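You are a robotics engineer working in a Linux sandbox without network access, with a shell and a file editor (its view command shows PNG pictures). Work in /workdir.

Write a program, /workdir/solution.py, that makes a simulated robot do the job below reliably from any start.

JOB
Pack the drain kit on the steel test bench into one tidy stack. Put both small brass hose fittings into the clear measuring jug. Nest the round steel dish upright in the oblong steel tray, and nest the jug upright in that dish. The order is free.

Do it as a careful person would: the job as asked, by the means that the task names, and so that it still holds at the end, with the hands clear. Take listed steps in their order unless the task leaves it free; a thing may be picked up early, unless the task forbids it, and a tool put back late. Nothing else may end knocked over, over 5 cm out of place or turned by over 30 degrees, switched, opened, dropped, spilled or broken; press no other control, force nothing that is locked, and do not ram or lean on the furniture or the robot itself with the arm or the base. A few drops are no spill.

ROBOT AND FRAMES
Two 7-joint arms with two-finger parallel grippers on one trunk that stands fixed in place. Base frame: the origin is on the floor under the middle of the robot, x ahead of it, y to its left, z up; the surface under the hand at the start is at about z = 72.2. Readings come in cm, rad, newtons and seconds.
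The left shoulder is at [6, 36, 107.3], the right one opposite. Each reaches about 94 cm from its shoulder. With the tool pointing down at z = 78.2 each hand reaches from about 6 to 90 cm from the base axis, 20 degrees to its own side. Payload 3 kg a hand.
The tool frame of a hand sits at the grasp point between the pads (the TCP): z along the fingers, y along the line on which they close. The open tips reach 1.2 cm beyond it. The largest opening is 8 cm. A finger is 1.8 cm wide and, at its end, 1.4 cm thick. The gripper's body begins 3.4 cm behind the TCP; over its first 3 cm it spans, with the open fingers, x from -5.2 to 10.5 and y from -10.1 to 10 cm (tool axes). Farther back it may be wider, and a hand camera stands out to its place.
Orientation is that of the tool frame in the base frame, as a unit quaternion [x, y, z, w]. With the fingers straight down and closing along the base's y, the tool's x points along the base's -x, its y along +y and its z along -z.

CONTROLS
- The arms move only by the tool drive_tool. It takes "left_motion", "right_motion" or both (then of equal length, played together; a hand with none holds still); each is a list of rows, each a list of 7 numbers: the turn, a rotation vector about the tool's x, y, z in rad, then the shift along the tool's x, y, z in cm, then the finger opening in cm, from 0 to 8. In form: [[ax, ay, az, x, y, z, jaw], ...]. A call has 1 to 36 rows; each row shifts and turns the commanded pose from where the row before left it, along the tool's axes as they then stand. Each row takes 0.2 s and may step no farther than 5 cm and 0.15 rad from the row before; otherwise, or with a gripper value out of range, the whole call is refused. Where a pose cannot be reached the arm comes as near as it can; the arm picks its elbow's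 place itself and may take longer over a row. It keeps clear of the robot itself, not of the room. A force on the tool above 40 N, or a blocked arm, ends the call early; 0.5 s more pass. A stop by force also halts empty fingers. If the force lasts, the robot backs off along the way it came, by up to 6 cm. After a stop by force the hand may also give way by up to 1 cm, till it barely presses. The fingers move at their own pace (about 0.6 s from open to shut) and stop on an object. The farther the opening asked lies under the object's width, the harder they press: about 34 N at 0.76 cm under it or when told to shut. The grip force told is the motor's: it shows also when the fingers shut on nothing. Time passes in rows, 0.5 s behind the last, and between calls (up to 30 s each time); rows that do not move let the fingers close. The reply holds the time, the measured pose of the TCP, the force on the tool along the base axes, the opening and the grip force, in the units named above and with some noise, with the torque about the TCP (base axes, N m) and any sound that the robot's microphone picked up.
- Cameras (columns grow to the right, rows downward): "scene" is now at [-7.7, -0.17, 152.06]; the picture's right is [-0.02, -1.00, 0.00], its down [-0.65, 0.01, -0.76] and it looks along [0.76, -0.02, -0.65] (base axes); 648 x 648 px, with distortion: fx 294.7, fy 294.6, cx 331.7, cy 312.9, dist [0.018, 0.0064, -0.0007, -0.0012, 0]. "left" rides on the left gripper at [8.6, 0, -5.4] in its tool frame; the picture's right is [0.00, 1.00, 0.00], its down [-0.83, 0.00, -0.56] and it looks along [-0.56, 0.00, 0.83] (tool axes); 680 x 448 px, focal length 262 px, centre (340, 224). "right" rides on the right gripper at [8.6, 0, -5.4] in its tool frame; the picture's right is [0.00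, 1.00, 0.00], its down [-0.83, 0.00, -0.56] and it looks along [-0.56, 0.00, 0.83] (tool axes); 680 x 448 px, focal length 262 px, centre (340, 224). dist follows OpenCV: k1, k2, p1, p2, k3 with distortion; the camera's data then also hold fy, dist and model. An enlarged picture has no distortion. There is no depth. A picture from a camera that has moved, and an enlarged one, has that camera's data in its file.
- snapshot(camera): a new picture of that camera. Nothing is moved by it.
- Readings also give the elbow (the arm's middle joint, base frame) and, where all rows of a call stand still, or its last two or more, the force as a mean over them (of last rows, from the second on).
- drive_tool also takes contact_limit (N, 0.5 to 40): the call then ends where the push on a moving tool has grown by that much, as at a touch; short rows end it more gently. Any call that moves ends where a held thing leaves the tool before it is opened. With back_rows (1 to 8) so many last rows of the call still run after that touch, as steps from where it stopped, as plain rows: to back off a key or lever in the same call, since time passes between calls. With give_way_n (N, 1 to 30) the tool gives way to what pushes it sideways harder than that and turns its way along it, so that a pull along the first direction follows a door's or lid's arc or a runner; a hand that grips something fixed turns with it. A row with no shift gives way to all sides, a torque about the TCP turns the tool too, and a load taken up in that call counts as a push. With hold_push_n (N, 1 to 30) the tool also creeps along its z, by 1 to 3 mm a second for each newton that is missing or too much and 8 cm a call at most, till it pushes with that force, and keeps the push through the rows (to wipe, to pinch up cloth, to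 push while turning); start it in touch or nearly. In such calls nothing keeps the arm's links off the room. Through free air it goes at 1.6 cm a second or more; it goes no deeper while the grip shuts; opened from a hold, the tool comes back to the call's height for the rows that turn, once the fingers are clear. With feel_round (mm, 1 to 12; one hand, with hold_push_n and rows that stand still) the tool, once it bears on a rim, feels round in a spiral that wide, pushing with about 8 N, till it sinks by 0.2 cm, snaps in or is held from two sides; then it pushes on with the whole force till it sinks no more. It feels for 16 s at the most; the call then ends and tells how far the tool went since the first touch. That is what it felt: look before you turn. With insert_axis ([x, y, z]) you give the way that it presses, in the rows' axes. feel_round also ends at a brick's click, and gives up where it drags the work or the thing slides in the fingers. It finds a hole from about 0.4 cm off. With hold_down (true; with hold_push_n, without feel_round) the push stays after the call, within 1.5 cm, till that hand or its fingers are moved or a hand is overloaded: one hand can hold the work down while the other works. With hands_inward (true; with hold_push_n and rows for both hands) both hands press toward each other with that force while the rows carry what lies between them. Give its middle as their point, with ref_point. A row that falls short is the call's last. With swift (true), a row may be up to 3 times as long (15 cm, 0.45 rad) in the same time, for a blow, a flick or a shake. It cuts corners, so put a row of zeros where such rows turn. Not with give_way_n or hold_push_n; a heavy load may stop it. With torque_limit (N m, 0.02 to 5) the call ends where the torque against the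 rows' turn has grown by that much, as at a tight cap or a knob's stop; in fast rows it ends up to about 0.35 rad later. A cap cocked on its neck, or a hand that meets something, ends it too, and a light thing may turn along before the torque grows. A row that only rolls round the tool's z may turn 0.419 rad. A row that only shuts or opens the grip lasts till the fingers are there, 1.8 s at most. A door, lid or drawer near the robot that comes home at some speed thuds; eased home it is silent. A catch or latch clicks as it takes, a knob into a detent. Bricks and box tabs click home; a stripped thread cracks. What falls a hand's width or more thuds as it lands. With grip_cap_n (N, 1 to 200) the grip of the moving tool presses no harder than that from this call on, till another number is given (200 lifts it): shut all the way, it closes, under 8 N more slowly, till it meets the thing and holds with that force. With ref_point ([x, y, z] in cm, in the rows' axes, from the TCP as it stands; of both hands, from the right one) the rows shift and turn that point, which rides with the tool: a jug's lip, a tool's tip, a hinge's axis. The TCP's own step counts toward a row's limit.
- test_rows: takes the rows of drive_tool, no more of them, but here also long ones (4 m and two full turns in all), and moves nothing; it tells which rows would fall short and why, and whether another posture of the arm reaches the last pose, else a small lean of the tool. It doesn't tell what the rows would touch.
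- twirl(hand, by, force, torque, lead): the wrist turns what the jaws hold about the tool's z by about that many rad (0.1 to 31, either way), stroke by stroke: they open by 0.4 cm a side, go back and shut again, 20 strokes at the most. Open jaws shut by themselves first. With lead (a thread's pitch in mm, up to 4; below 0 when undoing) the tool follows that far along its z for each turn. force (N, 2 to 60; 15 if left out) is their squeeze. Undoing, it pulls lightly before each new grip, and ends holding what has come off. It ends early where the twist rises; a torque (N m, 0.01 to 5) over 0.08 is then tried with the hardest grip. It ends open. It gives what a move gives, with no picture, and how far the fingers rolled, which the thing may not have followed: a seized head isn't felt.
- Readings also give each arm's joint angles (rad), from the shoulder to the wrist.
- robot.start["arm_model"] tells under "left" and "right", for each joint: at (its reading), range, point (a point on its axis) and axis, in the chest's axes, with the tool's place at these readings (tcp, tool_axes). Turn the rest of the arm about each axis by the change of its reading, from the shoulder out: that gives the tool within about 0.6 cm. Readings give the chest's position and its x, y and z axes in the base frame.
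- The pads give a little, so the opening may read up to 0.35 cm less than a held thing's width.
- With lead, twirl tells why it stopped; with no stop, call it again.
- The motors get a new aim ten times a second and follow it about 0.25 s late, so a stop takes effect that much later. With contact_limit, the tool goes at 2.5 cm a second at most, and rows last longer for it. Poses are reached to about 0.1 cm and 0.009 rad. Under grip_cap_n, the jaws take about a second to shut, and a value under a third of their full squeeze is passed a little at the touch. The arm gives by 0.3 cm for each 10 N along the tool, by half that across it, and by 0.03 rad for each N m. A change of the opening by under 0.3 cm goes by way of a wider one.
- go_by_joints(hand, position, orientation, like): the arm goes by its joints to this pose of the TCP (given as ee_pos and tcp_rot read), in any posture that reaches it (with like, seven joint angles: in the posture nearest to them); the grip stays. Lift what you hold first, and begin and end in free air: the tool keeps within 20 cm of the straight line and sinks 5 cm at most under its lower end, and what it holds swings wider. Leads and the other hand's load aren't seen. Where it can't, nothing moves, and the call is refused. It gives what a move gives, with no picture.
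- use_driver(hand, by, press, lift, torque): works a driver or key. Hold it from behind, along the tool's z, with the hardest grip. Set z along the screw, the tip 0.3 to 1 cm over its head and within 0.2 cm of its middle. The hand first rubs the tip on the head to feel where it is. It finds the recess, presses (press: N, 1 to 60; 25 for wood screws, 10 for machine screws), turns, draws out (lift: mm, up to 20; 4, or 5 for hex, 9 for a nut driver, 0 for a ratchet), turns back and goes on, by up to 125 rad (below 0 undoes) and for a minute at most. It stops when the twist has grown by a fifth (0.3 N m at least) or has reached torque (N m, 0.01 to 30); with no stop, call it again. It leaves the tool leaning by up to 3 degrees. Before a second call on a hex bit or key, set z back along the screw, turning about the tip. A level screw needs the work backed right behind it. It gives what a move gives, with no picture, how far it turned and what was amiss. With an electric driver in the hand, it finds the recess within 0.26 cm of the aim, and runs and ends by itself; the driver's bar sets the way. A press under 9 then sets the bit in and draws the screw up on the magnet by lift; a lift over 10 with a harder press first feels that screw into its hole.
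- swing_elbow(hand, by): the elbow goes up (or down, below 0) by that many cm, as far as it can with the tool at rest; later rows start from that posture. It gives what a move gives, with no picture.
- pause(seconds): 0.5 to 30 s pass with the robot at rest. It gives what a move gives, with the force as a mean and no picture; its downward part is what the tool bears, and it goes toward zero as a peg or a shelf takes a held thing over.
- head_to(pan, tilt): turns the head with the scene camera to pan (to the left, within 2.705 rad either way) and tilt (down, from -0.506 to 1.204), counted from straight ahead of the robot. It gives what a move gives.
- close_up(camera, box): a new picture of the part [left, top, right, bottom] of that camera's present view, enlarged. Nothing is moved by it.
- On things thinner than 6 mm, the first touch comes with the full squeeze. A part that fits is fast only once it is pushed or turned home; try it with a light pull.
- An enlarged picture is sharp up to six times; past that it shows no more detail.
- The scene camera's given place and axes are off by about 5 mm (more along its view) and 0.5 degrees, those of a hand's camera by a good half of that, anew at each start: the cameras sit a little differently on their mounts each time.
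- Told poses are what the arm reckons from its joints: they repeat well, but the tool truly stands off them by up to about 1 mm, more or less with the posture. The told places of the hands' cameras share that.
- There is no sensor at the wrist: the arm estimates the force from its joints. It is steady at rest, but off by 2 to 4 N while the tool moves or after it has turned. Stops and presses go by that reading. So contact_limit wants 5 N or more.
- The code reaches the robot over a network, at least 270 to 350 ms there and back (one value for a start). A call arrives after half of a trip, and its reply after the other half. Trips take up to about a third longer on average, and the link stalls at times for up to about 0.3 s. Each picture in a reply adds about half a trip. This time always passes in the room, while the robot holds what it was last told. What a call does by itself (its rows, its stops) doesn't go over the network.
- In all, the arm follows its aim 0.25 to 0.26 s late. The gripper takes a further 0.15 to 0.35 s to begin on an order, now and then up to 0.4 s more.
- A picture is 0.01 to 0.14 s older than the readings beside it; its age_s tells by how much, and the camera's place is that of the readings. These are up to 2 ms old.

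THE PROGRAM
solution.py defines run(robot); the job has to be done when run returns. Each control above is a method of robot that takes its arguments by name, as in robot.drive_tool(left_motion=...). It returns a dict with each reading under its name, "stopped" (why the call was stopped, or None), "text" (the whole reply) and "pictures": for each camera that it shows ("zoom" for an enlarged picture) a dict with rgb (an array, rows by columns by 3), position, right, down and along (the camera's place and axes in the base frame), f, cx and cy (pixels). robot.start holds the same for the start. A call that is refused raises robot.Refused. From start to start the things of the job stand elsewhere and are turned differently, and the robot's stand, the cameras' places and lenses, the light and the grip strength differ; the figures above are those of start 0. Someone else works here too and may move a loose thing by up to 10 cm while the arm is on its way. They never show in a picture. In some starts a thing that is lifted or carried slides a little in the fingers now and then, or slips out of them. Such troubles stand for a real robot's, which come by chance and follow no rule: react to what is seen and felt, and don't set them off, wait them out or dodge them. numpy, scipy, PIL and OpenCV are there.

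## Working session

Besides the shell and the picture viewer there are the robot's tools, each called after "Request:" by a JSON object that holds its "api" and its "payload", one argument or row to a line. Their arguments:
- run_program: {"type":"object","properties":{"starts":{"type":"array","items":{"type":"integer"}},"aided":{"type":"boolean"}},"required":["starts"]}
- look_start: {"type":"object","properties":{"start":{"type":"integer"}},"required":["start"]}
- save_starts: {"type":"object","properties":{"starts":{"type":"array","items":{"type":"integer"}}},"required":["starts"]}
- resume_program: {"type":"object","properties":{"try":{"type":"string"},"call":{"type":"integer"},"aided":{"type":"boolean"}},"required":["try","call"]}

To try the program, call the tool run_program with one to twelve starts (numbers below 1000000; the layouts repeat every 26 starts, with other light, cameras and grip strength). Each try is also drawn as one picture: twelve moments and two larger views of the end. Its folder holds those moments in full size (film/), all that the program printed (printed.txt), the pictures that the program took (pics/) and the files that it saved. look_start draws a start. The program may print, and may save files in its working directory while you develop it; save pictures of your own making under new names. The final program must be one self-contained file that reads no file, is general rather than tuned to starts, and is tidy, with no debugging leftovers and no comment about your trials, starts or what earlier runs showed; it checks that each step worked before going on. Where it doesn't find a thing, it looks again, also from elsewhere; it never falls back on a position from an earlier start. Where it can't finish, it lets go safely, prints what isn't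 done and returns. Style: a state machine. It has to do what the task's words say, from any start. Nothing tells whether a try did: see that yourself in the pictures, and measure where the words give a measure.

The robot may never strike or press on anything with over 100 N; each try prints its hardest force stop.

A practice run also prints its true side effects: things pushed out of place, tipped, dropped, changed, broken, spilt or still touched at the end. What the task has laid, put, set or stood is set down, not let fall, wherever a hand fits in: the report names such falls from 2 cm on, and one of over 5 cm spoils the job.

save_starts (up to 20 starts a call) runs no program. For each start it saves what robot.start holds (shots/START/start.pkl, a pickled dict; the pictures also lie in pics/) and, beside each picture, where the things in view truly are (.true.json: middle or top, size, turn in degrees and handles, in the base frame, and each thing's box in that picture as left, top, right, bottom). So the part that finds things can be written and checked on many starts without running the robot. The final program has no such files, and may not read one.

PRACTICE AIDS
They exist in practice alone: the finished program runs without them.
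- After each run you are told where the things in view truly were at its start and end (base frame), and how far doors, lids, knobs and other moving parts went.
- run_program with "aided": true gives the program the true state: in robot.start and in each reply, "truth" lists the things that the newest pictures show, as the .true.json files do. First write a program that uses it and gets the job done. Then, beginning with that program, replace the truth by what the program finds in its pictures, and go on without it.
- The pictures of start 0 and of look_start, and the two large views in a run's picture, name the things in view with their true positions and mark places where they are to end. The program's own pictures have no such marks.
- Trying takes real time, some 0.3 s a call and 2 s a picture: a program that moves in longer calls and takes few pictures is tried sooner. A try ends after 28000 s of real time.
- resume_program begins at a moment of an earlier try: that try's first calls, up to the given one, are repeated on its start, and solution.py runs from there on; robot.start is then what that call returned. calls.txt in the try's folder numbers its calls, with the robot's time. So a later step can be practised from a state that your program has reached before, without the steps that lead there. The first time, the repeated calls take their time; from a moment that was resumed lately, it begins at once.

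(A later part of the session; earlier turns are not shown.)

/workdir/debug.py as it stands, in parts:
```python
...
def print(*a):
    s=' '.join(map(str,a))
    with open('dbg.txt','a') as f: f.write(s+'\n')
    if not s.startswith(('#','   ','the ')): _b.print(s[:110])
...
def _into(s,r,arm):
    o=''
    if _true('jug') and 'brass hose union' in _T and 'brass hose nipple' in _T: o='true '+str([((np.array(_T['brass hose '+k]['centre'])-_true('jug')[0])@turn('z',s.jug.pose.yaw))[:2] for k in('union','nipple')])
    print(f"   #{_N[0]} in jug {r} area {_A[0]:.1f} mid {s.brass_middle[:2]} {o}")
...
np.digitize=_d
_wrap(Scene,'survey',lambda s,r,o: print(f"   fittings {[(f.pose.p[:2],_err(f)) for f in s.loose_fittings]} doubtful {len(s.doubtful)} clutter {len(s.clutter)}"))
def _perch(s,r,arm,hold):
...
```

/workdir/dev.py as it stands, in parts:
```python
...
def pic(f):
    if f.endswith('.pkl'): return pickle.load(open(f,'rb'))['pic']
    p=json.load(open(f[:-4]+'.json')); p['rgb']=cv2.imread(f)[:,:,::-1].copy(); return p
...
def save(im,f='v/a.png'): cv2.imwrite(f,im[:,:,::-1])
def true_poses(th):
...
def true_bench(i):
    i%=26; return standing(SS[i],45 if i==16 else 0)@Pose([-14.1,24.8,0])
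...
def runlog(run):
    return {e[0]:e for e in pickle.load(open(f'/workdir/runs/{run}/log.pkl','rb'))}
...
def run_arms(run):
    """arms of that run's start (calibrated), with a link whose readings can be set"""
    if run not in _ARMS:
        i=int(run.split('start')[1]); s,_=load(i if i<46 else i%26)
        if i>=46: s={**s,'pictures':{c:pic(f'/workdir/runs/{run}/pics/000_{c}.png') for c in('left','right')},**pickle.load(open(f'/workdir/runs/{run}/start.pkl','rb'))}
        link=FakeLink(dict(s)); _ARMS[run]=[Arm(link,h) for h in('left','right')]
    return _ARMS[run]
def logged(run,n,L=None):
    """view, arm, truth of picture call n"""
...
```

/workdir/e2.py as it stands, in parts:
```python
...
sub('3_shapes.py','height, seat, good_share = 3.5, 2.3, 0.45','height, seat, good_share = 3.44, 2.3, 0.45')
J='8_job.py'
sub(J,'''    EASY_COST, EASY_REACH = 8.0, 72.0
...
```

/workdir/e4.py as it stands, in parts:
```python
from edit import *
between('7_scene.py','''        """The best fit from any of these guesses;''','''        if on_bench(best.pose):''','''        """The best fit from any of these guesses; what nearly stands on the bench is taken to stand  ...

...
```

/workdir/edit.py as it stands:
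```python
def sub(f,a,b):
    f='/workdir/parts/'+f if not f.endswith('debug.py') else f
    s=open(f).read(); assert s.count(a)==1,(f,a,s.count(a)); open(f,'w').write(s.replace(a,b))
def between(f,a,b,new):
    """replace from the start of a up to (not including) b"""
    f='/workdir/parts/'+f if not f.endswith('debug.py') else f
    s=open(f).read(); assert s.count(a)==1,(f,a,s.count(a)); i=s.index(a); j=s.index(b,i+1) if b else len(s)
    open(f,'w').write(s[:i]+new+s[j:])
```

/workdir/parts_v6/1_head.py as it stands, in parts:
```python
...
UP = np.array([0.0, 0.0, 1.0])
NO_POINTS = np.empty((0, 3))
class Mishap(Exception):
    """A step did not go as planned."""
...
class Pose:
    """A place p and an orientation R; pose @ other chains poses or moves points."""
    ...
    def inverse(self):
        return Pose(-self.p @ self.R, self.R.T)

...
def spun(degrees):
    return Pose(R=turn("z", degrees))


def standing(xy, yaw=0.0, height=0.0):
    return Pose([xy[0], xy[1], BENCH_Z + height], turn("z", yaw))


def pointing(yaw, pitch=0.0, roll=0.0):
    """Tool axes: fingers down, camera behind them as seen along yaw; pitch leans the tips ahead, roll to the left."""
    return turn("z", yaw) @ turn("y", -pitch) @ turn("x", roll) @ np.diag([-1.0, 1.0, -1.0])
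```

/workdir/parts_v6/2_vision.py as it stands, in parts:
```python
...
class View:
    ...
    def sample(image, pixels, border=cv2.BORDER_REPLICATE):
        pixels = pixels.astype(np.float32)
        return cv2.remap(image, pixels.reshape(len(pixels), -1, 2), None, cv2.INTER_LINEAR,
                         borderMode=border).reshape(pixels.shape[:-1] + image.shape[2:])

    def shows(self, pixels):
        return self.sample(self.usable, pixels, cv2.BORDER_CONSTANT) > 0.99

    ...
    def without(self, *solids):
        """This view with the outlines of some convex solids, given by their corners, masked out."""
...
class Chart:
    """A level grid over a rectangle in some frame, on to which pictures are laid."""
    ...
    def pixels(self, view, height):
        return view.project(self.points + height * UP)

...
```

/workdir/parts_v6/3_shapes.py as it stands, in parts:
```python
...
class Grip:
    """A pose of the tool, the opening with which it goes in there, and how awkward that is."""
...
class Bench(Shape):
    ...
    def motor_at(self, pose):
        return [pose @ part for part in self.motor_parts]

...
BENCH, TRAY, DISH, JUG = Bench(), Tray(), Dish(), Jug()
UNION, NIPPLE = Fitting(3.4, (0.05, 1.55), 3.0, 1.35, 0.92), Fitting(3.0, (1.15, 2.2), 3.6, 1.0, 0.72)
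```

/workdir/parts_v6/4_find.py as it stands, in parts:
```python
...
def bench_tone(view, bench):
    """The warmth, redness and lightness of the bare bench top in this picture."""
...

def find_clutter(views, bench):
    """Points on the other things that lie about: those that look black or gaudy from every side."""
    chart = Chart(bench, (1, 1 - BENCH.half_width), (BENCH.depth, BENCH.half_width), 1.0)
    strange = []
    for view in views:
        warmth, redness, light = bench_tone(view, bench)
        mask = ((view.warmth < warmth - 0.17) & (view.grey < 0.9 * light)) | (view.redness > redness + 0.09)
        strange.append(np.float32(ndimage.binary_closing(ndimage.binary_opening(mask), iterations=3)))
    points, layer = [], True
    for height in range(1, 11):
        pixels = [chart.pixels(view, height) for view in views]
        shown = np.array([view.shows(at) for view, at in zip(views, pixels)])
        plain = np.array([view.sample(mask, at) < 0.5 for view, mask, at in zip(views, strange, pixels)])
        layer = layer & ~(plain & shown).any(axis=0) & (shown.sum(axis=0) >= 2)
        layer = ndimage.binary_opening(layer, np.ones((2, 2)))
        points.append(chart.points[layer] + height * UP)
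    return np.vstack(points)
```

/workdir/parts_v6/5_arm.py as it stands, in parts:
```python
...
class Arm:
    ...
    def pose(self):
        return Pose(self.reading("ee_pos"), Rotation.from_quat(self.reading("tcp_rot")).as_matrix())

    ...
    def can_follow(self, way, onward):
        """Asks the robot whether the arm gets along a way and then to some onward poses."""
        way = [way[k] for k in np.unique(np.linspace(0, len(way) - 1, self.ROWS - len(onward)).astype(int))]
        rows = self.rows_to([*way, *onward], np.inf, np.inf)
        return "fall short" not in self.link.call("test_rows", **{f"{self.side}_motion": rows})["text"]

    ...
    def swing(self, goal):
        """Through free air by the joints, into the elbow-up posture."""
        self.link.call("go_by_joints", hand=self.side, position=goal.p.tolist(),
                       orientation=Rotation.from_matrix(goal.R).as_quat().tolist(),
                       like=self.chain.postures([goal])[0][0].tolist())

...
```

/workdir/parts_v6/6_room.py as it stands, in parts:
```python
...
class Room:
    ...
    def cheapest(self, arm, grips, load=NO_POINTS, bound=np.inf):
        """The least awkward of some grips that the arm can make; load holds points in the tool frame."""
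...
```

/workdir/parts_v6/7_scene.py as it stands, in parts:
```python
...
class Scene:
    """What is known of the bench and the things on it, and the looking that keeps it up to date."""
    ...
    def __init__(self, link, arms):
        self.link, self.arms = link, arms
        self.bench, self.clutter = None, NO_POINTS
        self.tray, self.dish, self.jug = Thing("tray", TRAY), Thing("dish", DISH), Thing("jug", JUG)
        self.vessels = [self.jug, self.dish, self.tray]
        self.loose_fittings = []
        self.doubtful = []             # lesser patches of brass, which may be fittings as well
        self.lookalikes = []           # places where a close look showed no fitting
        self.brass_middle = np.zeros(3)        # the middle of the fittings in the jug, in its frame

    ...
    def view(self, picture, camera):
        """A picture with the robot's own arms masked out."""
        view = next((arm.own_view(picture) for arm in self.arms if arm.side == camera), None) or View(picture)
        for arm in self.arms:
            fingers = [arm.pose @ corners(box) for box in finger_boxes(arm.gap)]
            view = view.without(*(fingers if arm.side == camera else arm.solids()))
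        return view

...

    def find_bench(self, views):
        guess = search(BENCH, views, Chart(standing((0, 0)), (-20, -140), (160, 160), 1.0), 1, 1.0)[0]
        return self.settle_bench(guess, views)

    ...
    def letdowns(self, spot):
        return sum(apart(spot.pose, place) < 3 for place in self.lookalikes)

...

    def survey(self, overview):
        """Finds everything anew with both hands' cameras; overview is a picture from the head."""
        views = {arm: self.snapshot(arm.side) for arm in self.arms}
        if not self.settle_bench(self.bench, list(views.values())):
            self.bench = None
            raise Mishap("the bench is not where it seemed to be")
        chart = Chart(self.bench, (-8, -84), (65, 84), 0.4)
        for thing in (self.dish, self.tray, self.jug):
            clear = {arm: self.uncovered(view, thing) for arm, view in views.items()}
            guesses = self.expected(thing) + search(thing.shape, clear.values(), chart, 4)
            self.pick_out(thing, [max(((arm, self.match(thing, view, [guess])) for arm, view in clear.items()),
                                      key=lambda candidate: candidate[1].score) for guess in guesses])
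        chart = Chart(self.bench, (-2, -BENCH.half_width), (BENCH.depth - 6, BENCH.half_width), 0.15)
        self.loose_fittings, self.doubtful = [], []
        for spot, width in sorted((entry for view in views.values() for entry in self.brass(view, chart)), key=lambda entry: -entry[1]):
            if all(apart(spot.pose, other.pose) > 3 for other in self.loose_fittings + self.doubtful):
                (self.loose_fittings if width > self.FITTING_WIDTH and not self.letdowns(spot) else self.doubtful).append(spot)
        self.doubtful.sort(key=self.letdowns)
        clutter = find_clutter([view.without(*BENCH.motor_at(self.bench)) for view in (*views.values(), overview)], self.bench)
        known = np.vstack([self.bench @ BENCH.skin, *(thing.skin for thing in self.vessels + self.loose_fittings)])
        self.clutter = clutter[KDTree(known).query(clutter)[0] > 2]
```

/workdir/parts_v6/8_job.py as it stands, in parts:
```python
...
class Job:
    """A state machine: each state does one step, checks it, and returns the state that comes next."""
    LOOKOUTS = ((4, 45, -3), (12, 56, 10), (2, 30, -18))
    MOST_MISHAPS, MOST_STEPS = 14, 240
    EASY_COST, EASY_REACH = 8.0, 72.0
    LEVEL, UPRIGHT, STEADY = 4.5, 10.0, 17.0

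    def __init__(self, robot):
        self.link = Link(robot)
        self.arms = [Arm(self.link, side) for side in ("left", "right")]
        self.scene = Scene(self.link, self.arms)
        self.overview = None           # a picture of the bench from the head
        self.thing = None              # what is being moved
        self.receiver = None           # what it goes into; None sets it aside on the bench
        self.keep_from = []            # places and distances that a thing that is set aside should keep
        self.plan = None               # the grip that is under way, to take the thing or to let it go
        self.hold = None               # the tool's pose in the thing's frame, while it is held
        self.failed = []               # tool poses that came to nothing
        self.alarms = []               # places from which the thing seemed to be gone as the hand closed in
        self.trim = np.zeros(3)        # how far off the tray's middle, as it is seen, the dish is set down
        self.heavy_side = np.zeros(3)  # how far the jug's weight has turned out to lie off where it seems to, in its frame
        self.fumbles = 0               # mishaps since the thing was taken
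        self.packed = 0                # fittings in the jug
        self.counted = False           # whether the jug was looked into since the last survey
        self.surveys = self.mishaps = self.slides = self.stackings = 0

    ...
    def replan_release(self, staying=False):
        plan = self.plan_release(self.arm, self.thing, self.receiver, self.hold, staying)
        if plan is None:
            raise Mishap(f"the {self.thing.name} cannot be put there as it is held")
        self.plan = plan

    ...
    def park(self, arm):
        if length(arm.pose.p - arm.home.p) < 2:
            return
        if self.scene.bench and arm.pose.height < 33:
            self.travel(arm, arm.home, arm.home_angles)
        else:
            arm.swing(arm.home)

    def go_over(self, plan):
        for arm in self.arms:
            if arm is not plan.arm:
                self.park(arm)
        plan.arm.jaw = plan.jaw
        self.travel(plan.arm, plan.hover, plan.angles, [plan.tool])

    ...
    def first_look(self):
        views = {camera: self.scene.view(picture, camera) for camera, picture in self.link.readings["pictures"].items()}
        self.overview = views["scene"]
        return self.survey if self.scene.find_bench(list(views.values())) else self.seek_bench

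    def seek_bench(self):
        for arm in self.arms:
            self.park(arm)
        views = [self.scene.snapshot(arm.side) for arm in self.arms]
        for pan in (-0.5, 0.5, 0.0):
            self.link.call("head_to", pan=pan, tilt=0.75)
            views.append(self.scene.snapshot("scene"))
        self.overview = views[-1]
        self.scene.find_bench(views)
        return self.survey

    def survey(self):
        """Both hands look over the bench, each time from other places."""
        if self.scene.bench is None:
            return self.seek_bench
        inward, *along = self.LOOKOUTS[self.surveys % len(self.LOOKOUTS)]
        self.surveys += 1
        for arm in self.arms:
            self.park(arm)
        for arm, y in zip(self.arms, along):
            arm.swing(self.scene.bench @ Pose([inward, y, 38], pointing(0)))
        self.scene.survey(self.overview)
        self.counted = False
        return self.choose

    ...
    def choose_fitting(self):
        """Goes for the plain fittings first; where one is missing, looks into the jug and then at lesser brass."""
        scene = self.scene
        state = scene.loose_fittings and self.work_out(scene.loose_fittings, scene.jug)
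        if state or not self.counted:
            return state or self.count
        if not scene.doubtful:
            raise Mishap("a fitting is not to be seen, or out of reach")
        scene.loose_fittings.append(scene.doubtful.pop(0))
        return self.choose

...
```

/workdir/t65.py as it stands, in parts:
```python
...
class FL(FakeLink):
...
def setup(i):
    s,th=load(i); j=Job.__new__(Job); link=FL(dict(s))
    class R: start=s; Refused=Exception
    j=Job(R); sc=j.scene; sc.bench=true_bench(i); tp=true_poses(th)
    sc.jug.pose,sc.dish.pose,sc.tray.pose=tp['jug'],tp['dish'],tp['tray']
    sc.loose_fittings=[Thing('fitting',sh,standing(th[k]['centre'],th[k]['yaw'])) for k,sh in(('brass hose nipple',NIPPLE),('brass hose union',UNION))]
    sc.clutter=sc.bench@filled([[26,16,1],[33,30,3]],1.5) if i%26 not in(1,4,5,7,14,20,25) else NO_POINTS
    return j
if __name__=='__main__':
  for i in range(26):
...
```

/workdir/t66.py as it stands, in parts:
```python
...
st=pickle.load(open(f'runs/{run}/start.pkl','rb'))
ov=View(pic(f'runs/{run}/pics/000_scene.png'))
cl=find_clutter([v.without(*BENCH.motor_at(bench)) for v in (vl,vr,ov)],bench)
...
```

```bash
cd /workdir; python e5.py; for f in runs/03[0-9]_start*/dbg.txt; do awk -v f=$f '/ grasp (left|right)/{g=$0; getline n; while(n ~ /^   #/){getline n}; if (g ~ /jaw (8.0|5.2)/ && g !~ /lean (0|10|20) /) print substr(f,6,12), substr(g,1,110), "|", substr(n,1,60)}' $f; done; grep -B3 -A6 "refused" runs/039_start68/dbg.txt | cut -c1-300
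```

```text
031_start26/ #55 t141 grasp right cost 8.0 [ 63.19 -44.62  75.1 ] lean 60 yaw 132 jaw 5.2 j5 -2.0 | #57 t147 lift gap 2.97 F [ 1.3  0.1 -3.1] at [ 63.2  -44.63 
031_start27/ #86 t201 grasp right cost 5.0 [ 67.52 -39.57  74.21] lean 50 yaw 98 jaw 8.0 j5 -1.0 | #88 t206 lift gap 2.98 F [ 1.  -0.3  0.6] at [ 67.52 -39.53 
031_start28/ #53 t124 grasp right cost 11.0 [ 64.71 -36.61  74.93] lean 51 yaw -134 jaw 8.0 j5 2.1 | #55 t130 lift gap 2.97 F [-0.6 -1.3  1.1] at [ 64.73 -36.61 
031_start30/ #64 t164 grasp right cost 13.9 [ 70.37 -38.48  75.33] lean 61 yaw 143 jaw 5.2 j5 -2.5 | #66 t170 lift gap 2.92 F [-2.   1.8  0.2] at [ 70.41 -38.45 
031_start31/ #37 t115 grasp right cost 11.9 [ 56.03 -27.04  75.33] lean 61 yaw 133 jaw 8.0 j5 -1.8 | #39 t120 lift gap 2.91 F [-1.  -0.9 -0.3] at [ 56.08 -27.06 
031_start32/ #133 t330 grasp right cost 12.1 [ 65.84 -35.48  74.93] lean 51 yaw 102 jaw 8.0 j5 -0.7 | #135 t336 lift gap 3.0 F [0.  1.7 1.7] at [ 65.79 -35.44  74
034_start26/ #36 t88 grasp right cost 6.0 [ 58.63 -46.9   74.24] lean 30 yaw -29 jaw 5.2 j5 0.8 | #38 t94 lift gap 3.0 F [ 1.   0.5 -1. ] at [ 58.61 -46.95  7
034_start27/ #70 t169 grasp right cost 5.6 [ 69.3  -39.67  74.78] lean 35 yaw -22 jaw 5.2 j5 0.8 | #72 t174 lift gap 2.98 F [1.5 1.3 0. ] at [ 69.28 -39.62  74
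034_start32/ #39 t101 grasp right cost 8.7 [ 66.2  -34.58  74.93] lean 51 yaw 62 jaw 8.0 j5 -0.6 | #40 TEXT the right forearm leant on something, up to 45 N
034_start42/ #38 t104 grasp left cost 6.9 [73.85  8.61 75.1 ] lean 60 yaw -135 jaw 8.0 j5 -1.1 | #40 t110 lift gap 2.98 F [0.  0.1 1.2] at [73.83  8.6  75.14
035_start26/ #76 t164 grasp right cost 4.6 [ 58.44 -47.1   74.24] lean 30 yaw -39 jaw 5.2 j5 1.1 | #78 t171 lift gap 2.97 F [-0.2 -2.4  0.4] at [ 58.49 -47.11 
035_start29/ #43 t121 grasp right cost 15.4 [ 41.38 -35.85  75.16] lean 37 yaw -108 jaw 8.0 j5 -0.8 | grasp: the fingers did not close on the fitting
035_start29/ #66 t190 grasp right cost 20.0 [ 41.   -38.54  75.16] lean 37 yaw -99 jaw 8.0 j5 -0.8 | #68 t197 lift gap 2.92 F [0.8 0.9 2.5] at [ 41.02 -38.57  75
035_start32/ #48 t124 grasp right cost 16.2 [ 67.26 -35.21  75.14] lean 37 yaw -57 jaw 5.2 j5 -0.8 | #50 t131 lift gap 2.95 F [ 0.3 -0.3 -1.2] at [ 67.31 -35.27 
035_start42/ #81 t196 grasp left cost 6.8 [73.83  8.65 75.1 ] lean 60 yaw -135 jaw 8.0 j5 -1.1 | #83 t204 lift gap 2.98 F [0.4 0.7 1. ] at [73.92  8.78 75.07
035_start49/ #68 t166 grasp right cost 13.1 [ 43.47 -48.96  75.33] lean 61 yaw -133 jaw 8.0 j5 1.6 | #70 t174 lift gap 2.92 F [-0.5  0.2 -0.1] at [ 43.53 -48.95 
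038_start0/d #35 t73 grasp right cost 6.2 [ 62.97 -44.06  75.1 ] lean 60 yaw 135 jaw 5.2 j5 -2.1 | lift: the right arm stopped: stopped in row 18 (right hand):
038_start25/ #144 t312 grasp right cost 13.5 [ 74.21 -18.05  74.25] lean 40 yaw 160 jaw 5.2 j5 -1.4 | #155 t339 survey 
038_start3/d #53 t151 grasp right cost 13.9 [ 43.37 -36.94  75.16] lean 37 yaw -98 jaw 8.0 j5 -0.8 | #65 t189 survey 
038_start6/d #20 t49 grasp right cost 12.1 [ 67.07 -35.42  75.14] lean 37 yaw -56 jaw 5.2 j5 -0.8 | #30 t70 survey 
039_start52/ #35 t89 grasp right cost 7.5 [ 58.13 -46.84  75.14] lean 37 yaw -39 jaw 5.2 j5 0.4 | #37 t96 slide_out gap 2.96 F [3.6 0.2 0.3] at [ 58.18 -46.82
039_start54/ #42 t105 grasp right cost 10.8 [ 64.51 -36.54  74.93] lean 51 yaw -134 jaw 8.0 j5 2.2 | #44 t112 slide_out gap 3.01 F [0.5 1.  2.8] at [ 64.59 -36.5
039_start55/ #67 t179 grasp right cost 15.3 [ 40.97 -36.18  75.16] lean 37 yaw -108 jaw 8.0 j5 -0.7 | grasp: the fingers did not close on the fitting
039_start55/ #92 t267 grasp right cost 17.4 [ 38.86 -41.8   74.93] lean 51 yaw 100 jaw 8.0 j5 -1.6 | #94 t275 slide_out gap 2.96 F [0.2 0.5 5.9] at [ 38.93 -41.7
039_start55/ #123 t370 grasp right cost 16.0 [ 44.91 -36.38  75.16] lean 37 yaw -100 jaw 8.0 j5 -0.9 | #125 t376 slide_out gap 2.99 F [-1.2 -1.5  1.1] at [ 44.96 -
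039_start56/ #78 t204 grasp right cost 10.8 [ 74.79 -30.32  74.24] lean 30 yaw -45 jaw 5.2 j5 -0.8 | #80 t211 slide_out gap 3.37 F [-0.5 -1.3 -0.7] at [ 74.85 -3
039_start57/ #70 t180 grasp left cost 13.8 [ 57.66 -24.86  74.78] lean 35 yaw -37 jaw 8.0 j5 -0.1 | #72 t186 slide_out gap 2.94 F [-0.4  0.6 -1. ] at [ 57.68 -2
039_start68/ #89 t218 grasp left cost 7.6 [73.95  8.8  75.1 ] lean 60 yaw -135 jaw 8.0 j5 -1.1 | #91 t225 slide_out gap 2.97 F [ 0.9 -0.2 -0.8] at [74.04  8.
lift: the left arm stopped: stopped in row 7 (left hand): the held thing left the tool; the commanded pose is now the measured one
#46 t108 recover gap 0.0 F [-1.6  0.7  0.3] at [39.32 50.34 79.57]
#49 t113 survey 
survey: go_by_joints was refused: it found no way there; nothing moved
#53 t119 recover 
#53 t119 survey 
   #58 bench sh 0.33 seen 1.34 [53.06 19.13 72.2 ] y45 t0.0
   #59 confirm dish True sh 0.89 seen 1.00 [25.27 75.1  72.2 ] y45 t0.0 err [ 0.17 -0.1   0.  ] truetilt 0
   #60 confirm tray True sh 0.71 seen 0.81 [41.16 63.16 72.2 ] y151 t0.0 err [-0.24  0.36  0.  ] truetilt 0 dyaw 0.2
   #61 confirm jug True sh 0.64 seen 1.00 [46.35 36.39 72.2 ] y-42 t0.0 err [-0.05 -0.11  0.  ] truetilt 0 dyaw 2.7
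--
#149 t360 recover gap 0.0 F [ 1.5 -2.3 -1.5] at [62.48 16.4  77.93]
#152 t365 survey 
   #155 elbow left [-0.253, -0.988, -0.133, 2.733, -0.113, 1.395, -0.304]
survey: go_by_joints was refused: it found no way there; nothing moved
#157 t374 recover 
#157 t374 survey 
   #162 bench sh 0.35 seen 1.58 [53.23 19.22 72.2 ] y45 t0.0
   #163 confirm dish True sh 0.89 seen 1.00 [25.25 75.1  72.2 ] y45 t0.0 err [ 0.15 -0.1   0.  ] truetilt 0
   #164 confirm tray True sh 0.69 seen 0.78 [41.17 63.11 72.2 ] y151 t0.0 err [-0.23  0.31  0.  ] truetilt 0 dyaw 0.2
   #165 confirm jug True sh 0.61 seen 1.00 [46.37 36.5  72.2 ] y-42 t0.0 err [-0.03 -0.1   0.  ] truetilt 0 dyaw 3.0
```

```bash
cd /workdir; cat > e6.py <<'E'
from edit import *
# clutter
sub('4_find.py','''    """Points on the other things that lie about: those that look black or gaudy from every side."""''',
'''    """Points on the other things that lie about: those that look black, gaudy or brassy from every side that shows them."""''')
sub('4_find.py','''        mask = ((view.warmth < warmth - 0.17) & (view.grey < 0.9 * light)) | (view.redness > redness + 0.09)
''','''        black = (view.warmth < warmth - 0.17) & (view.grey < 0.9 * light)
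        mask = black | (view.redness > redness + 0.09) | (view.warmth > warmth + 0.2)
''')
sub('4_find.py','(shown.sum(axis=0) >= 2)','(shown.sum(axis=0) > (height > 3))')
sub('7_scene.py','''        self.bench, self.clutter = None, NO_POINTS
''','''        self.bench, self.clutter = None, NO_POINTS
        self.overview = None           # a picture of the bench from the head
''')
sub('7_scene.py','''    def survey(self, overview):
        """Finds everything anew with both hands' cameras; overview is a picture from the head."""''','''    def survey(self):
        """Finds everything anew with both hands' cameras."""''')
between('7_scene.py','        clutter = find_clutter(',None,'''        self.doubtful = [spot for spot in self.doubtful if self.letdowns(spot) < 2]
        covers = [self.jug.skin, *BENCH.motor_at(self.bench)]
        self.overview = self.overview.without(*covers)
        self.clutter = find_clutter([self.overview, *(view.without(*covers) for view in views.values())], self.bench)
        self.discount(self.bench @ BENCH.skin, *(thing.skin for thing in self.vessels + self.loose_fittings))

    def discount(self, *skins):
        """What lies on the surface of a known thing is no clutter."""
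        self.clutter = self.clutter[KDTree(np.vstack(skins)).query(self.clutter)[0] > 2]

    def take_up_doubtful(self):
        self.loose_fittings.append(self.doubtful.pop(0))
        self.discount(self.loose_fittings[-1].skin)
''')
sub('7_scene.py','''        self.doubtful.sort(key=self.letdowns)
        self.doubtful = [spot for spot in self.doubtful if self.letdowns(spot) < 2]
''','''        self.doubtful = sorted((spot for spot in self.doubtful if self.letdowns(spot) < 2), key=self.letdowns)
''')
sub('7_scene.py','''    def find_bench(self, views):
''','''    def find_bench(self, overview, views):
        self.overview, views = overview, [overview, *views]
''')
sub('8_job.py','''        self.overview = None           # a picture of the bench from the head
''','')
sub('8_job.py','''        self.overview = views["scene"]
        return self.survey if self.scene.find_bench(list(views.values())) else self.seek_bench
''','''        return self.survey if self.scene.find_bench(views.pop("scene"), views.values()) else self.seek_bench
''')
sub('8_job.py','''        self.overview = views[-1]
        self.scene.find_bench(views)
''','''        self.scene.find_bench(views.pop(), views)
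''')
between('8_job.py','        inward, *along = self.LOOKOUTS','        self.counted = False\n        return self.choose','''        self.surveys += 1
        for arm in self.arms:
            self.park(arm)
        for arm in self.arms:
            self.go_to_lookout(arm)
        self.scene.survey()
''')
sub('8_job.py','''    def go_over(self, plan):''','''    def go_to_lookout(self, arm):
        """The one whose turn it is, or the next that the arm gets to."""
        for inward, along in np.roll(self.LOOKOUTS[arm.side], 1 - self.surveys, axis=0):
            with contextlib.suppress(Mishap):
                arm.swing(self.scene.bench @ Pose([inward, along, 38], pointing(0)))
                return
        raise Mishap(f"the {arm.side} hand does not get over the bench")

    def go_over(self, plan):''')
sub('8_job.py','''    LOOKOUTS = ((4, 45, -3), (12, 56, 10), (2, 30, -18))
    MOST_MISHAPS, MOST_STEPS = 14, 240''','''    LOOKOUTS = {"left": ((4, 45), (12, 56), (2, 30)), "right": ((4, -3), (12, 10), (2, -18))}
    MOST_MISHAPS, MOST_STEPS = 20, 320''')
sub('8_job.py','''        scene.loose_fittings.append(scene.doubtful.pop(0))
''','''        scene.take_up_doubtful()
''')
sub('8_job.py','''        if plan is None:
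            return self.lift
        self.plan, self.receiver = plan, None''','''        if plan is None or not self.arm.can_follow(way):
            return self.lift
        self.plan, self.receiver = plan, None''')
sub('debug.py',"lambda s,r,o: print(f\"   fittings","lambda s,r: print(f\"   fittings")
E
python e6.py; ./build.sh; cat > t67.py <<'E'
from dev import *
import os
def clutter_of(run):
    L=runlog(run); ns=sorted(L)[:2]
    (vl,al,th),(vr,ar,th2)=logged(run,ns[0],L),logged(run,ns[1],L); th.update(th2)
    i=int(run.split('start')[1]); bench=true_bench(i)
    arms=run_arms(run); sc=Scene(arms[0].link,arms); ov=sc.view(pic(f'runs/{run}/pics/000_scene.png'),'scene')
    tp=true_poses(th); covers=[tp['jug']@JUG.skin,*BENCH.motor_at(bench)]
    cl=find_clutter([v.without(*covers) for v in (vl,vr,ov)],bench)
    known=np.vstack([bench@BENCH.skin,tp['jug']@JUG.skin,tp['dish']@DISH.skin,tp['tray']@TRAY.skin]+[standing(th[k]['centre'])@UNION.skin for k in('brass hose nipple','brass hose union')])
    cl=cl[KDTree(known).query(cl)[0]>2]
    return cl,bench,vl,vr,th
if __name__=='__main__':
    ims=[]
    for run in sys.argv[1:]:
        cl,bench,vl,vr,th=clutter_of(run)
        ch=Chart(bench,(-2,-78),(59,78),0.125)
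        a=[np.clip(v.sample(v.rgb,ch.pixels(v,1.5))*1.5,0,255) for v in(vl,vr)]
        left=((bench.inverse()@ch.points)[...,1]>21)[...,None]
        im=np.where(left,a[0],a[1]).astype(np.uint8).copy()
        q=bench.inverse()@cl
        for x,y,z in q[np.argsort(q[:,2])]:
            cv2.circle(im,(int((x+2)*8),int((y+78)*8)),2,(0,255,0) if z<3.5 else (255,0,0) if z<6.5 else (255,0,255),-1)
        im=cv2.resize(np.rot90(im)[:,::-1],None,fx=0.6,fy=0.6,interpolation=cv2.INTER_AREA); cv2.putText(im,run,(5,15),0,0.5,(255,255,0),1); ims.append(im)
    save(np.vstack([np.hstack(ims[k:k+2]) for k in range(0,len(ims),2)]))
E
python t67.py 039_start66 039_start52 039_start54 039_start55 039_start56 039_start57 039_start59 039_start68
```

```text
1884 solution.py
```

View /workdir/v/a.png

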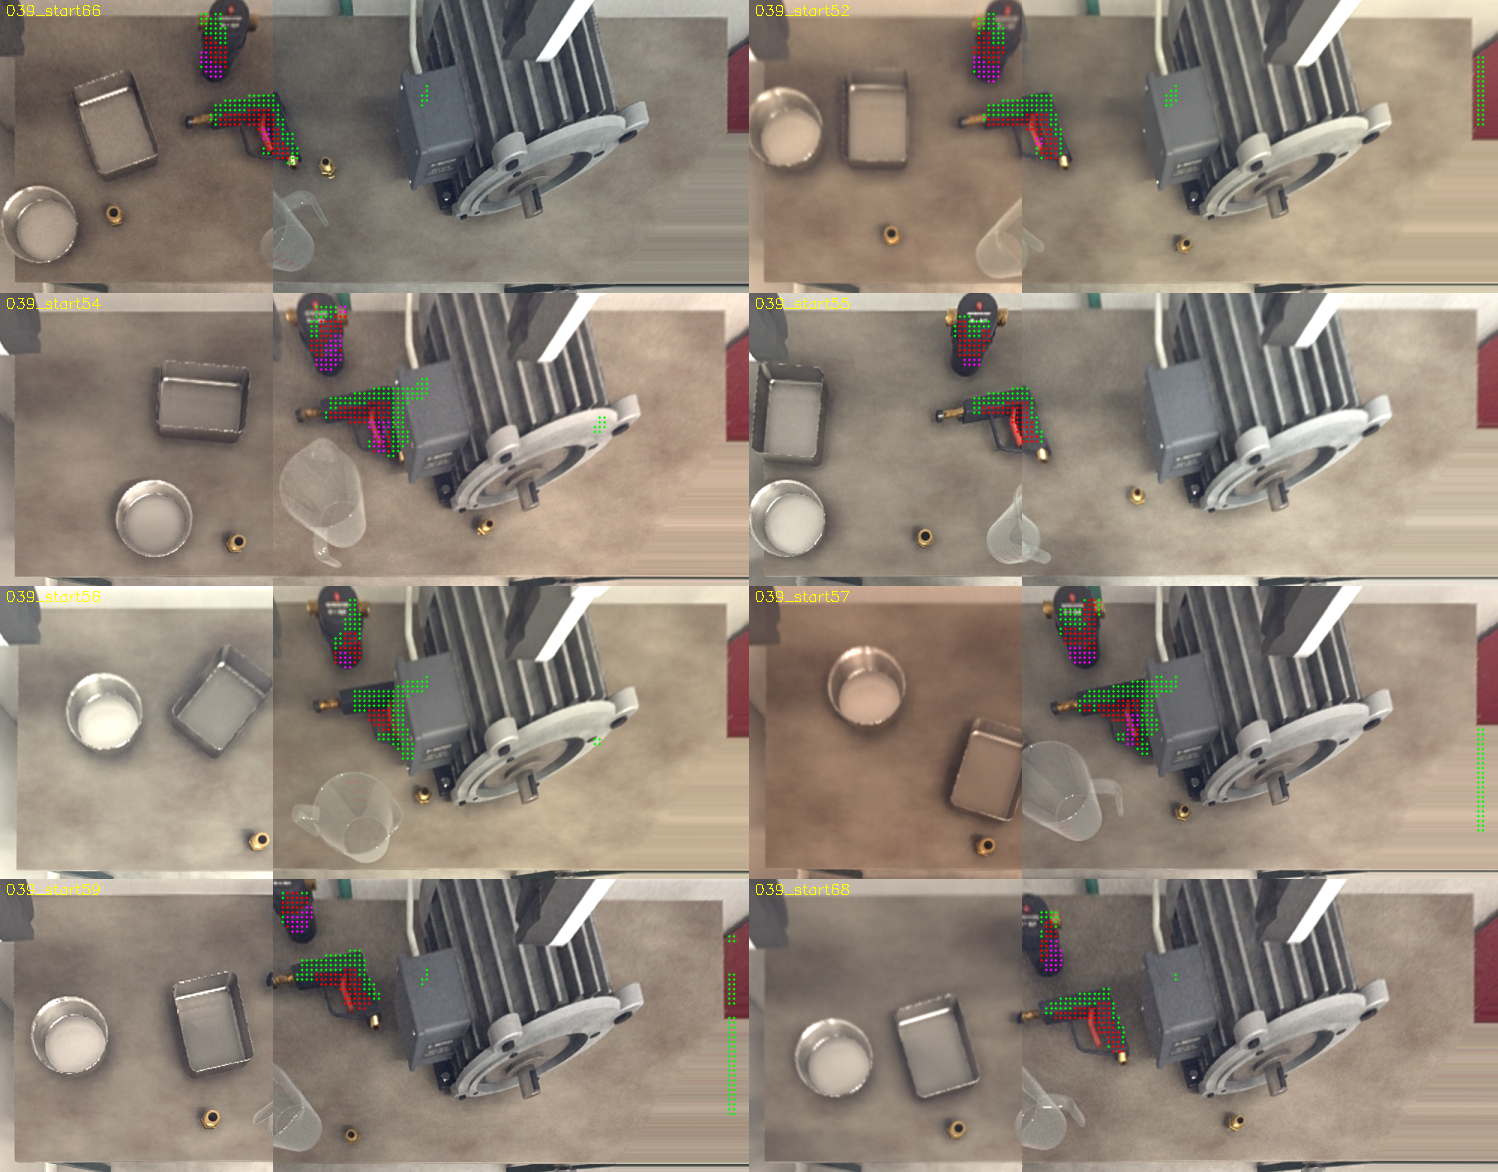

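```bash
cd /workdir; cat > e7.py <<'E'
from edit import *
between('4_find.py','def find_clutter(',None,'''def strange_pixels(view, bench):
    warmth, redness, light = bench_tone(view, bench)
    black = (view.warmth < warmth - 0.17) & (view.grey < 0.9 * light)
    mask = black | (view.redness > redness + 0.09) | (view.warmth > warmth + 0.13)
    return ndimage.binary_closing(ndimage.binary_opening(mask, np.ones((2, 2))), iterations=3)


def find_clutter(views, overview, bench):
    """Points on the other things that lie about: those that look black, gaudy or brassy from every side that shows them.

    Thin parts show only to the hands' cameras, so the lowest layer goes by those alone, and takes their outlines wider.
    """
    chart = Chart(bench, (1, 1 - BENCH.half_width), (BENCH.depth, BENCH.half_width), 1.0)
    masks = {view: strange_pixels(view, bench) for view in (*views, overview)}
    wider = {view: ndimage.binary_dilation(masks[view], iterations=2) for view in views}
    points, layer = [], True
    for height, strange in enumerate([wider] + 8 * [masks], start=2):
        pixels = {view: chart.pixels(view, height) for view in strange}
        shown = np.array([view.shows(at) for view, at in pixels.items()])
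        plain = np.array([view.sample(np.float32(strange[view]), at) < 0.5 for view, at in pixels.items()])
        layer = layer & ~(plain & shown).any(axis=0) & (shown.sum(axis=0) > (height > 3))
        layer = ndimage.binary_propagation(ndimage.binary_opening(layer, np.ones((2, 2))), np.ones((3, 3)), layer)
        points.append(chart.points[layer] + height * UP)
    return np.vstack(points)
''')
sub('7_scene.py',"find_clutter([self.overview, *(view.without(*covers) for view in views.values())], self.bench)","find_clutter([view.without(*covers) for view in views.values()], self.overview, self.bench)")
E
python e7.py; sed -i 's/cl=find_clutter(\[v.without(\*covers) for v in (vl,vr,ov)\],bench)/cl=find_clutter([v.without(*covers) for v in (vl,vr)],ov.without(*covers),bench)/' t67.py; python t67.py 039_start66 039_start52 039_start54 039_start55 039_start56 039_start57 039_start59 039_start68
```

```text
(no output)
```

View /workdir/v/a.png

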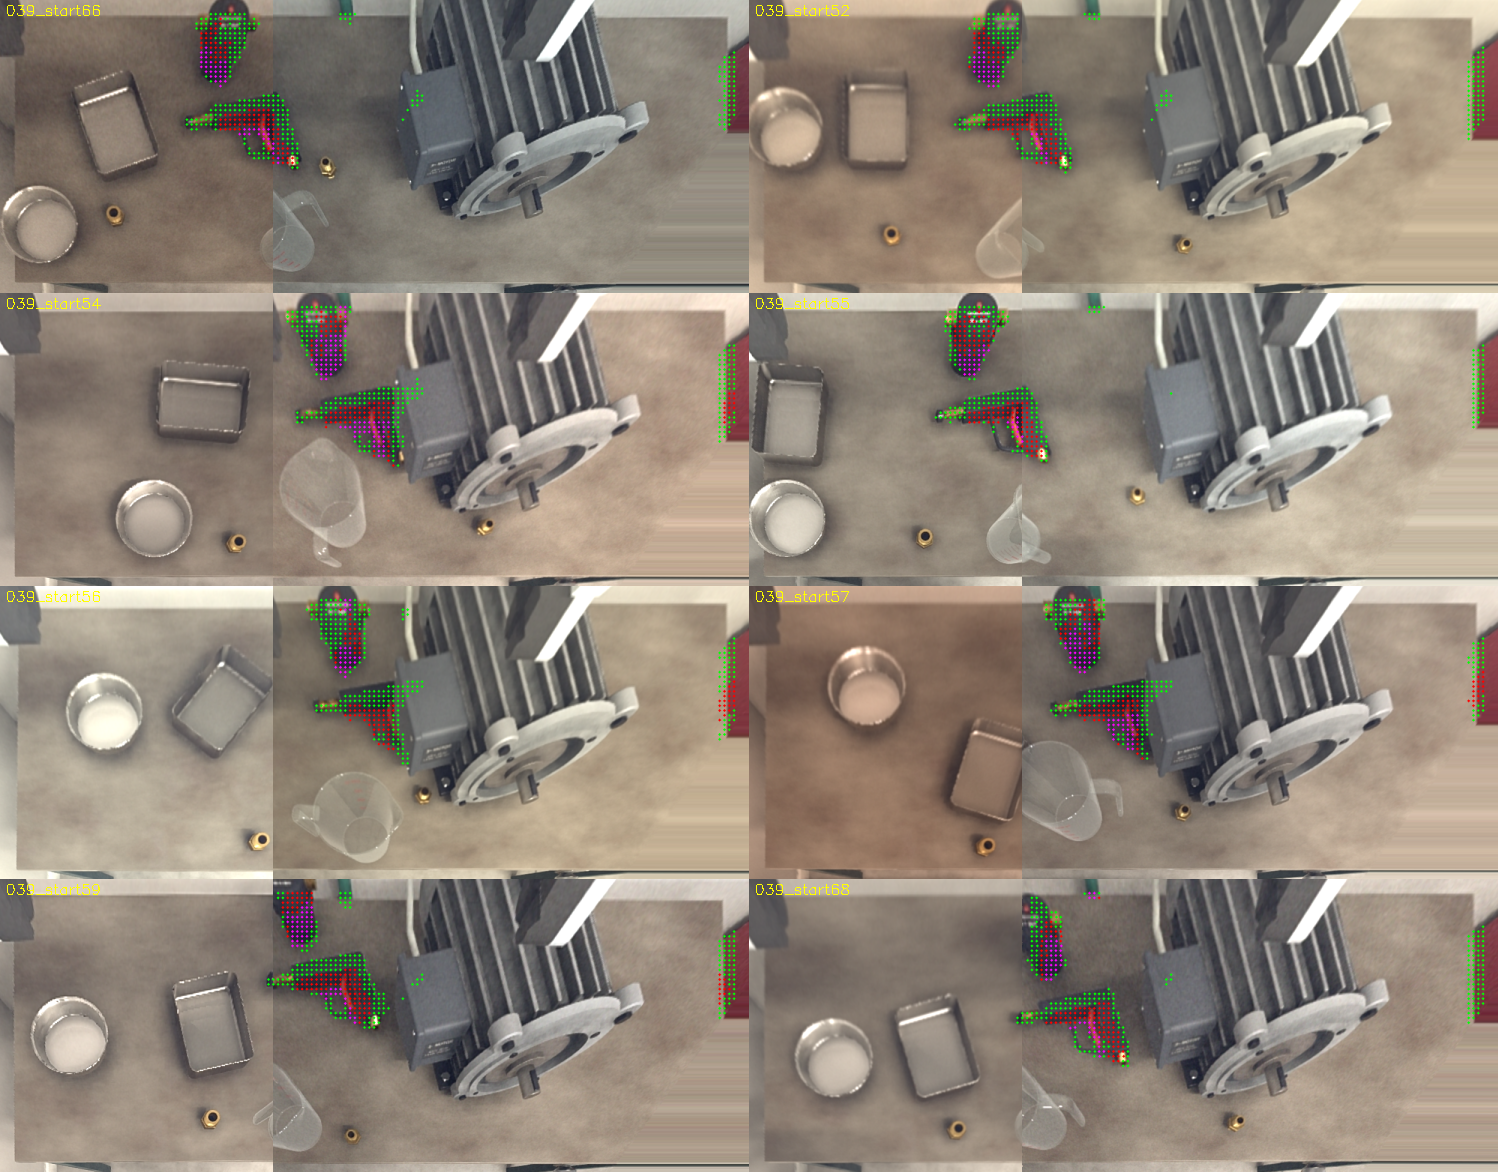

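```bash
cd /workdir; cat > t68.py <<'E'
from t67 import *
from multiprocessing import Pool
def f(run):
    try: cl,bench,vl,vr,th=clutter_of(run)
    except Exception as e: return f'{run} {e!r}'
    q=bench.inverse()@cl; odd=(q[:,0]<21)&(q[:,1]>-70)
    return f"{run} n {len(q)} odd {odd.sum()} {q[odd][:4,:].round().tolist()}"
runs=sorted(r.split('/')[1] for r in glob.glob('runs/03[1459]_start*/log.pkl'))
with Pool(4) as p:
    for l in p.map(f,runs): print(l)
E
nproc; python t68.py
```

```text
2
031_start13 n 1008 odd 4 [[8.0, 51.0, 6.0], [9.0, 51.0, 6.0], [8.0, 52.0, 6.0], [9.0, 52.0, 6.0]]
031_start26 n 1099 odd 0 []
031_start27 n 1003 odd 0 []
031_start28 n 1611 odd 0 []
031_start29 n 1092 odd 0 []
031_start30 n 988 odd 0 []
031_start31 n 1146 odd 0 []
031_start32 n 1013 odd 0 []
031_start33 n 1155 odd 0 []
031_start34 n 1241 odd 0 []
031_start35 n 879 odd 0 []
031_start36 n 1454 odd 0 []
034_start26 n 1092 odd 0 []
034_start27 n 958 odd 0 []
034_start29 n 1098 odd 0 []
034_start32 n 1020 odd 0 []
034_start37 n 685 odd 0 []
034_start38 n 813 odd 0 []
034_start39 n 1088 odd 0 []
034_start40 n 983 odd 0 []
034_start41 n 722 odd 0 []
034_start42 n 1014 odd 5 [[20.0, -1.0, 2.0], [20.0, 0.0, 2.0], [20.0, 1.0, 2.0], [20.0, 1.0, 3.0]]
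034_start43 n 1169 odd 5 [[6.0, 48.0, 6.0], [5.0, 49.0, 6.0], [6.0, 49.0, 6.0], [5.0, 50.0, 6.0]]
034_start44 n 1015 odd 0 []
035_start26 n 1083 odd 0 []
035_start29 n 1077 odd 0 []
035_start32 n 1026 odd 0 []
035_start36 n 1474 odd 0 []
035_start39 n 1097 odd 0 []
035_start42 n 989 odd 5 [[20.0, -1.0, 2.0], [20.0, 0.0, 2.0], [20.0, 1.0, 2.0], [20.0, 1.0, 3.0]]
035_start45 n 1043 odd 0 []
035_start46 n 944 odd 0 []
035_start47 n 1083 odd 0 []
035_start48 n 931 odd 0 []
035_start49 n 1518 odd 0 []
035_start50 n 1311 odd 0 []
039_start52 n 1079 odd 0 []
039_start54 n 1419 odd 0 []
039_start55 n 1019 odd 0 []
039_start56 n 894 odd 0 []
039_start57 n 1264 odd 0 []
039_start59 n 1137 odd 0 []
039_start62 n 1547 odd 0 []
039_start66 n 1072 odd 0 []
039_start68 n 1006 odd 2 [[20.0, -1.0, 2.0], [20.0, 0.0, 2.0]]
039_start72 n 1075 odd 0 []
039_start75 n 1542 odd 0 []
039_start76 n 1220 odd 0 []
```

```bash
cd /workdir; python - <<'E'
from edit import *
sub('7_scene.py','''        """What lies on the surface of a known thing is no clutter."""
        self.clutter = self.clutter[KDTree(np.vstack(skins)).query(self.clutter)[0] > 2]''','''        """What shows on or over a known thing is no clutter."""
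        self.clutter = self.clutter[KDTree(np.vstack(skins)[:, :2]).query(self.clutter[:, :2])[0] > 2]''')
E
cat > t69.py <<'E'
from t65 import *
for i in (3,6,2,4,5,23):
    j=setup(i); sc=j.scene; f=sc.loose_fittings[0]; out=[]
    for without in ([],[sc.jug]):
      room=sc.room(near=[f],without=without)
      res=[]
      for arm in j.arms:
        for g in f.shape.grips:
            p=room.cheapest(arm,[Grip(f.pose@spun(s)@g.tool,g.jaw,g.cost+c) for s,c in f.shape.sides],bound=22)
            if p:
                z=g.tool.R[:,2]; res.append((round(p.cost,1),arm.side[0],round(np.degrees(np.arctan2(z[1],-z[2]))),round(np.degrees(np.arcsin(z[0]))),g.tool.p.round(1).tolist(),round(g.cost,1)))
      print(i,len(without),sorted(res)[:6])
E
python t69.py | cut -c1-420
```

```text
3 0 [(np.float64(11.3), 'r', 35, -12, [-1.4, -0.4, 3.0], np.float64(5.7)), (np.float64(11.8), 'r', 35, -12, [1.4, -1.1, 3.0], np.float64(7.8)), (np.float64(12.2), 'r', 35, -12, [-1.4, -1.1, 3.0], np.float64(7.8)), (np.float64(15.1), 'r', 35, -12, [1.4, -0.4, 3.0], np.float64(5.7)), (np.float64(17.7), 'r', 35, -12, [0.0, -1.1, 2.9], np.float64(7.1))]
3 1 [(np.float64(4.8), 'l', 35, 0, [-1.4, -0.4, 2.6], np.float64(4.5)), (np.float64(5.4), 'l', 35, 0, [0.0, -0.4, 2.6], np.float64(3.8)), (np.float64(5.4), 'l', 35, 12, [0.0, -0.4, 2.9], np.float64(5.0)), (np.float64(5.7), 'l', 35, 0, [1.4, -0.4, 2.6], np.float64(4.5)), (np.float64(5.8), 'r', -60, 0, [-1.4, 0.4, 2.9], np.float64(5.5)), (np.float64(5.8), 'r', -60, 0, [0.0, 0.4, 2.9], np.float64(4.8))]
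6 0 [(np.float64(12.6), 'r', 35, 12, [0.0, -0.4, 2.9], np.float64(5.0)), (np.float64(12.9), 'r', 35, 12, [1.4, -0.4, 3.0], np.float64(5.7)), (np.float64(13.1), 'r', 30, 0, [0.0, 0.0, 2.0], np.float64(3.2)), (np.float64(13.9), 'r', -50, -12, [-1.4, 1.1, 2.7], np.float64(8.8)), (np.float64(14.8), 'r', 35, 12, [-1.4, -0.4, 3.0], np.float64(5.7)), (np.float64(15.5), 'r', -50, -12, [-1.4, 0.4, 2.7], np.float64(6.7))]
6 1 [(np.float64(5.0), 'r', -60, 0, [0.0, 0.4, 2.9], np.float64(4.8)), (np.float64(5.7), 'r', -60, 0, [-1.4, 0.4, 2.9], np.float64(5.5)), (np.float64(6.1), 'r', -60, 0, [1.4, 0.4, 2.9], np.float64(5.5)), (np.float64(6.3), 'r', -60, 12, [0.0, 0.4, 3.1], np.float64(6.0)), (np.float64(6.5), 'r', -50, 0, [-1.4, 0.4, 2.0], np.float64(5.5)), (np.float64(6.7), 'r', -60, -12, [0.0, 0.4, 3.1], np.float64(6.0))]
2 0 [(np.float64(13.5), 'r', -50, -12, [1.4, 0.4, 2.7], np.float64(6.7)), (np.float64(14.2), 'r', -60, -12, [1.4, 0.4, 3.1], np.float64(6.7)), (np.float64(15.5), 'r', -50, -12, [1.4, 1.1, 2.7], np.float64(8.8)), (np.float64(16.2), 'r', -60, -12, [1.4, 1.1, 3.1], np.float64(8.8)), (np.float64(16.8), 'r', -60, -12, [0.0, 1.1, 3.1], np.float64(8.1)), (np.float64(17.6), 'r', -60, 0, [1.4, 0.4, 2.9], np.float64(5.5))]
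2 1 [(np.float64(13.5), 'r', -50, -12, [1.4, 0.4, 2.7], np.float64(6.7)), (np.float64(14.2), 'r', -60, -12, [1.4, 0.4, 3.1], np.float64(6.7)), (np.float64(15.5), 'r', -50, -12, [1.4, 1.1, 2.7], np.float64(8.8)), (np.float64(16.2), 'r', -60, -12, [1.4, 1.1, 3.1], np.float64(8.8)), (np.float64(16.8), 'r', -60, -12, [0.0, 1.1, 3.1], np.float64(8.1)), (np.float64(17.6), 'r', -60, 0, [1.4, 0.4, 2.9], np.float64(5.5))]
4 0 []
4 1 [(np.float64(13.2), 'r', -60, 12, [0.0, 1.1, 3.1], np.float64(8.1)), (np.float64(13.4), 'r', -60, 12, [-1.4, 1.1, 3.1], np.float64(8.8)), (np.float64(15.7), 'r', -60, 12, [0.0, 0.4, 3.1], np.float64(6.0)), (np.float64(17.3), 'r', -60, 0, [-1.4, 1.1, 2.9], np.float64(7.6))]
5 0 [(np.float64(15.3), 'r', -60, 12, [-1.4, 1.1, 3.1], np.float64(8.8)), (np.float64(16.5), 'l', -60, 12, [-1.4, 1.1, 3.1], np.float64(8.8)), (np.float64(17.0), 'r', -60, 0, [-1.4, 1.1, 2.9], np.float64(7.6)), (np.float64(17.3), 'r', -60, -12, [-1.4, 1.1, 3.1], np.float64(8.8))]
5 1 [(np.float64(10.0), 'l', 35, 12, [-1.4, -1.1, 3.0], np.float64(7.8)), (np.float64(10.1), 'l', 35, 0, [-1.4, -1.1, 2.6], np.float64(6.6)), (np.float64(11.0), 'r', -60, -12, [0.0, 1.1, 3.1], np.float64(8.1)), (np.float64(11.0), 'r', -60, -12, [1.4, 1.1, 3.1], np.float64(8.8)), (np.float64(11.1), 'r', -60, -12, [1.4, 0.4, 3.1], np.float64(6.7)), (np.float64(11.3), 'r', 35, 12, [-1.4, -1.1, 3.0], np.float64(7.8))]
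23 0 [(np.float64(12.5), 'r', -60, -12, [1.4, 1.1, 3.1], np.float64(8.8)), (np.float64(13.4), 'r', -60, -12, [1.4, 0.4, 3.1], np.float64(6.7)), (np.float64(15.1), 'r', -60, 12, [-1.4, 1.1, 3.1], np.float64(8.8)), (np.float64(20.2), 'r', -60, 12, [0.0, 1.1, 3.1], np.float64(8.1)), (np.float64(21.7), 'r', -60, -12, [0.0, 1.1, 3.1], np.float64(8.1))]
23 1 [(np.float64(12.5), 'r', -60, -12, [1.4, 1.1, 3.1], np.float64(8.8)), (np.float64(13.4), 'r', -60, -12, [1.4, 0.4, 3.1], np.float64(6.7)), (np.float64(15.1), 'r', -60, 12, [-1.4, 1.1, 3.1], np.float64(8.8)), (np.float64(20.2), 'r', -60, 12, [0.0, 1.1, 3.1], np.float64(8.1)), (np.float64(21.7), 'r', -60, -12, [0.0, 1.1, 3.1], np.float64(8.1))]
```

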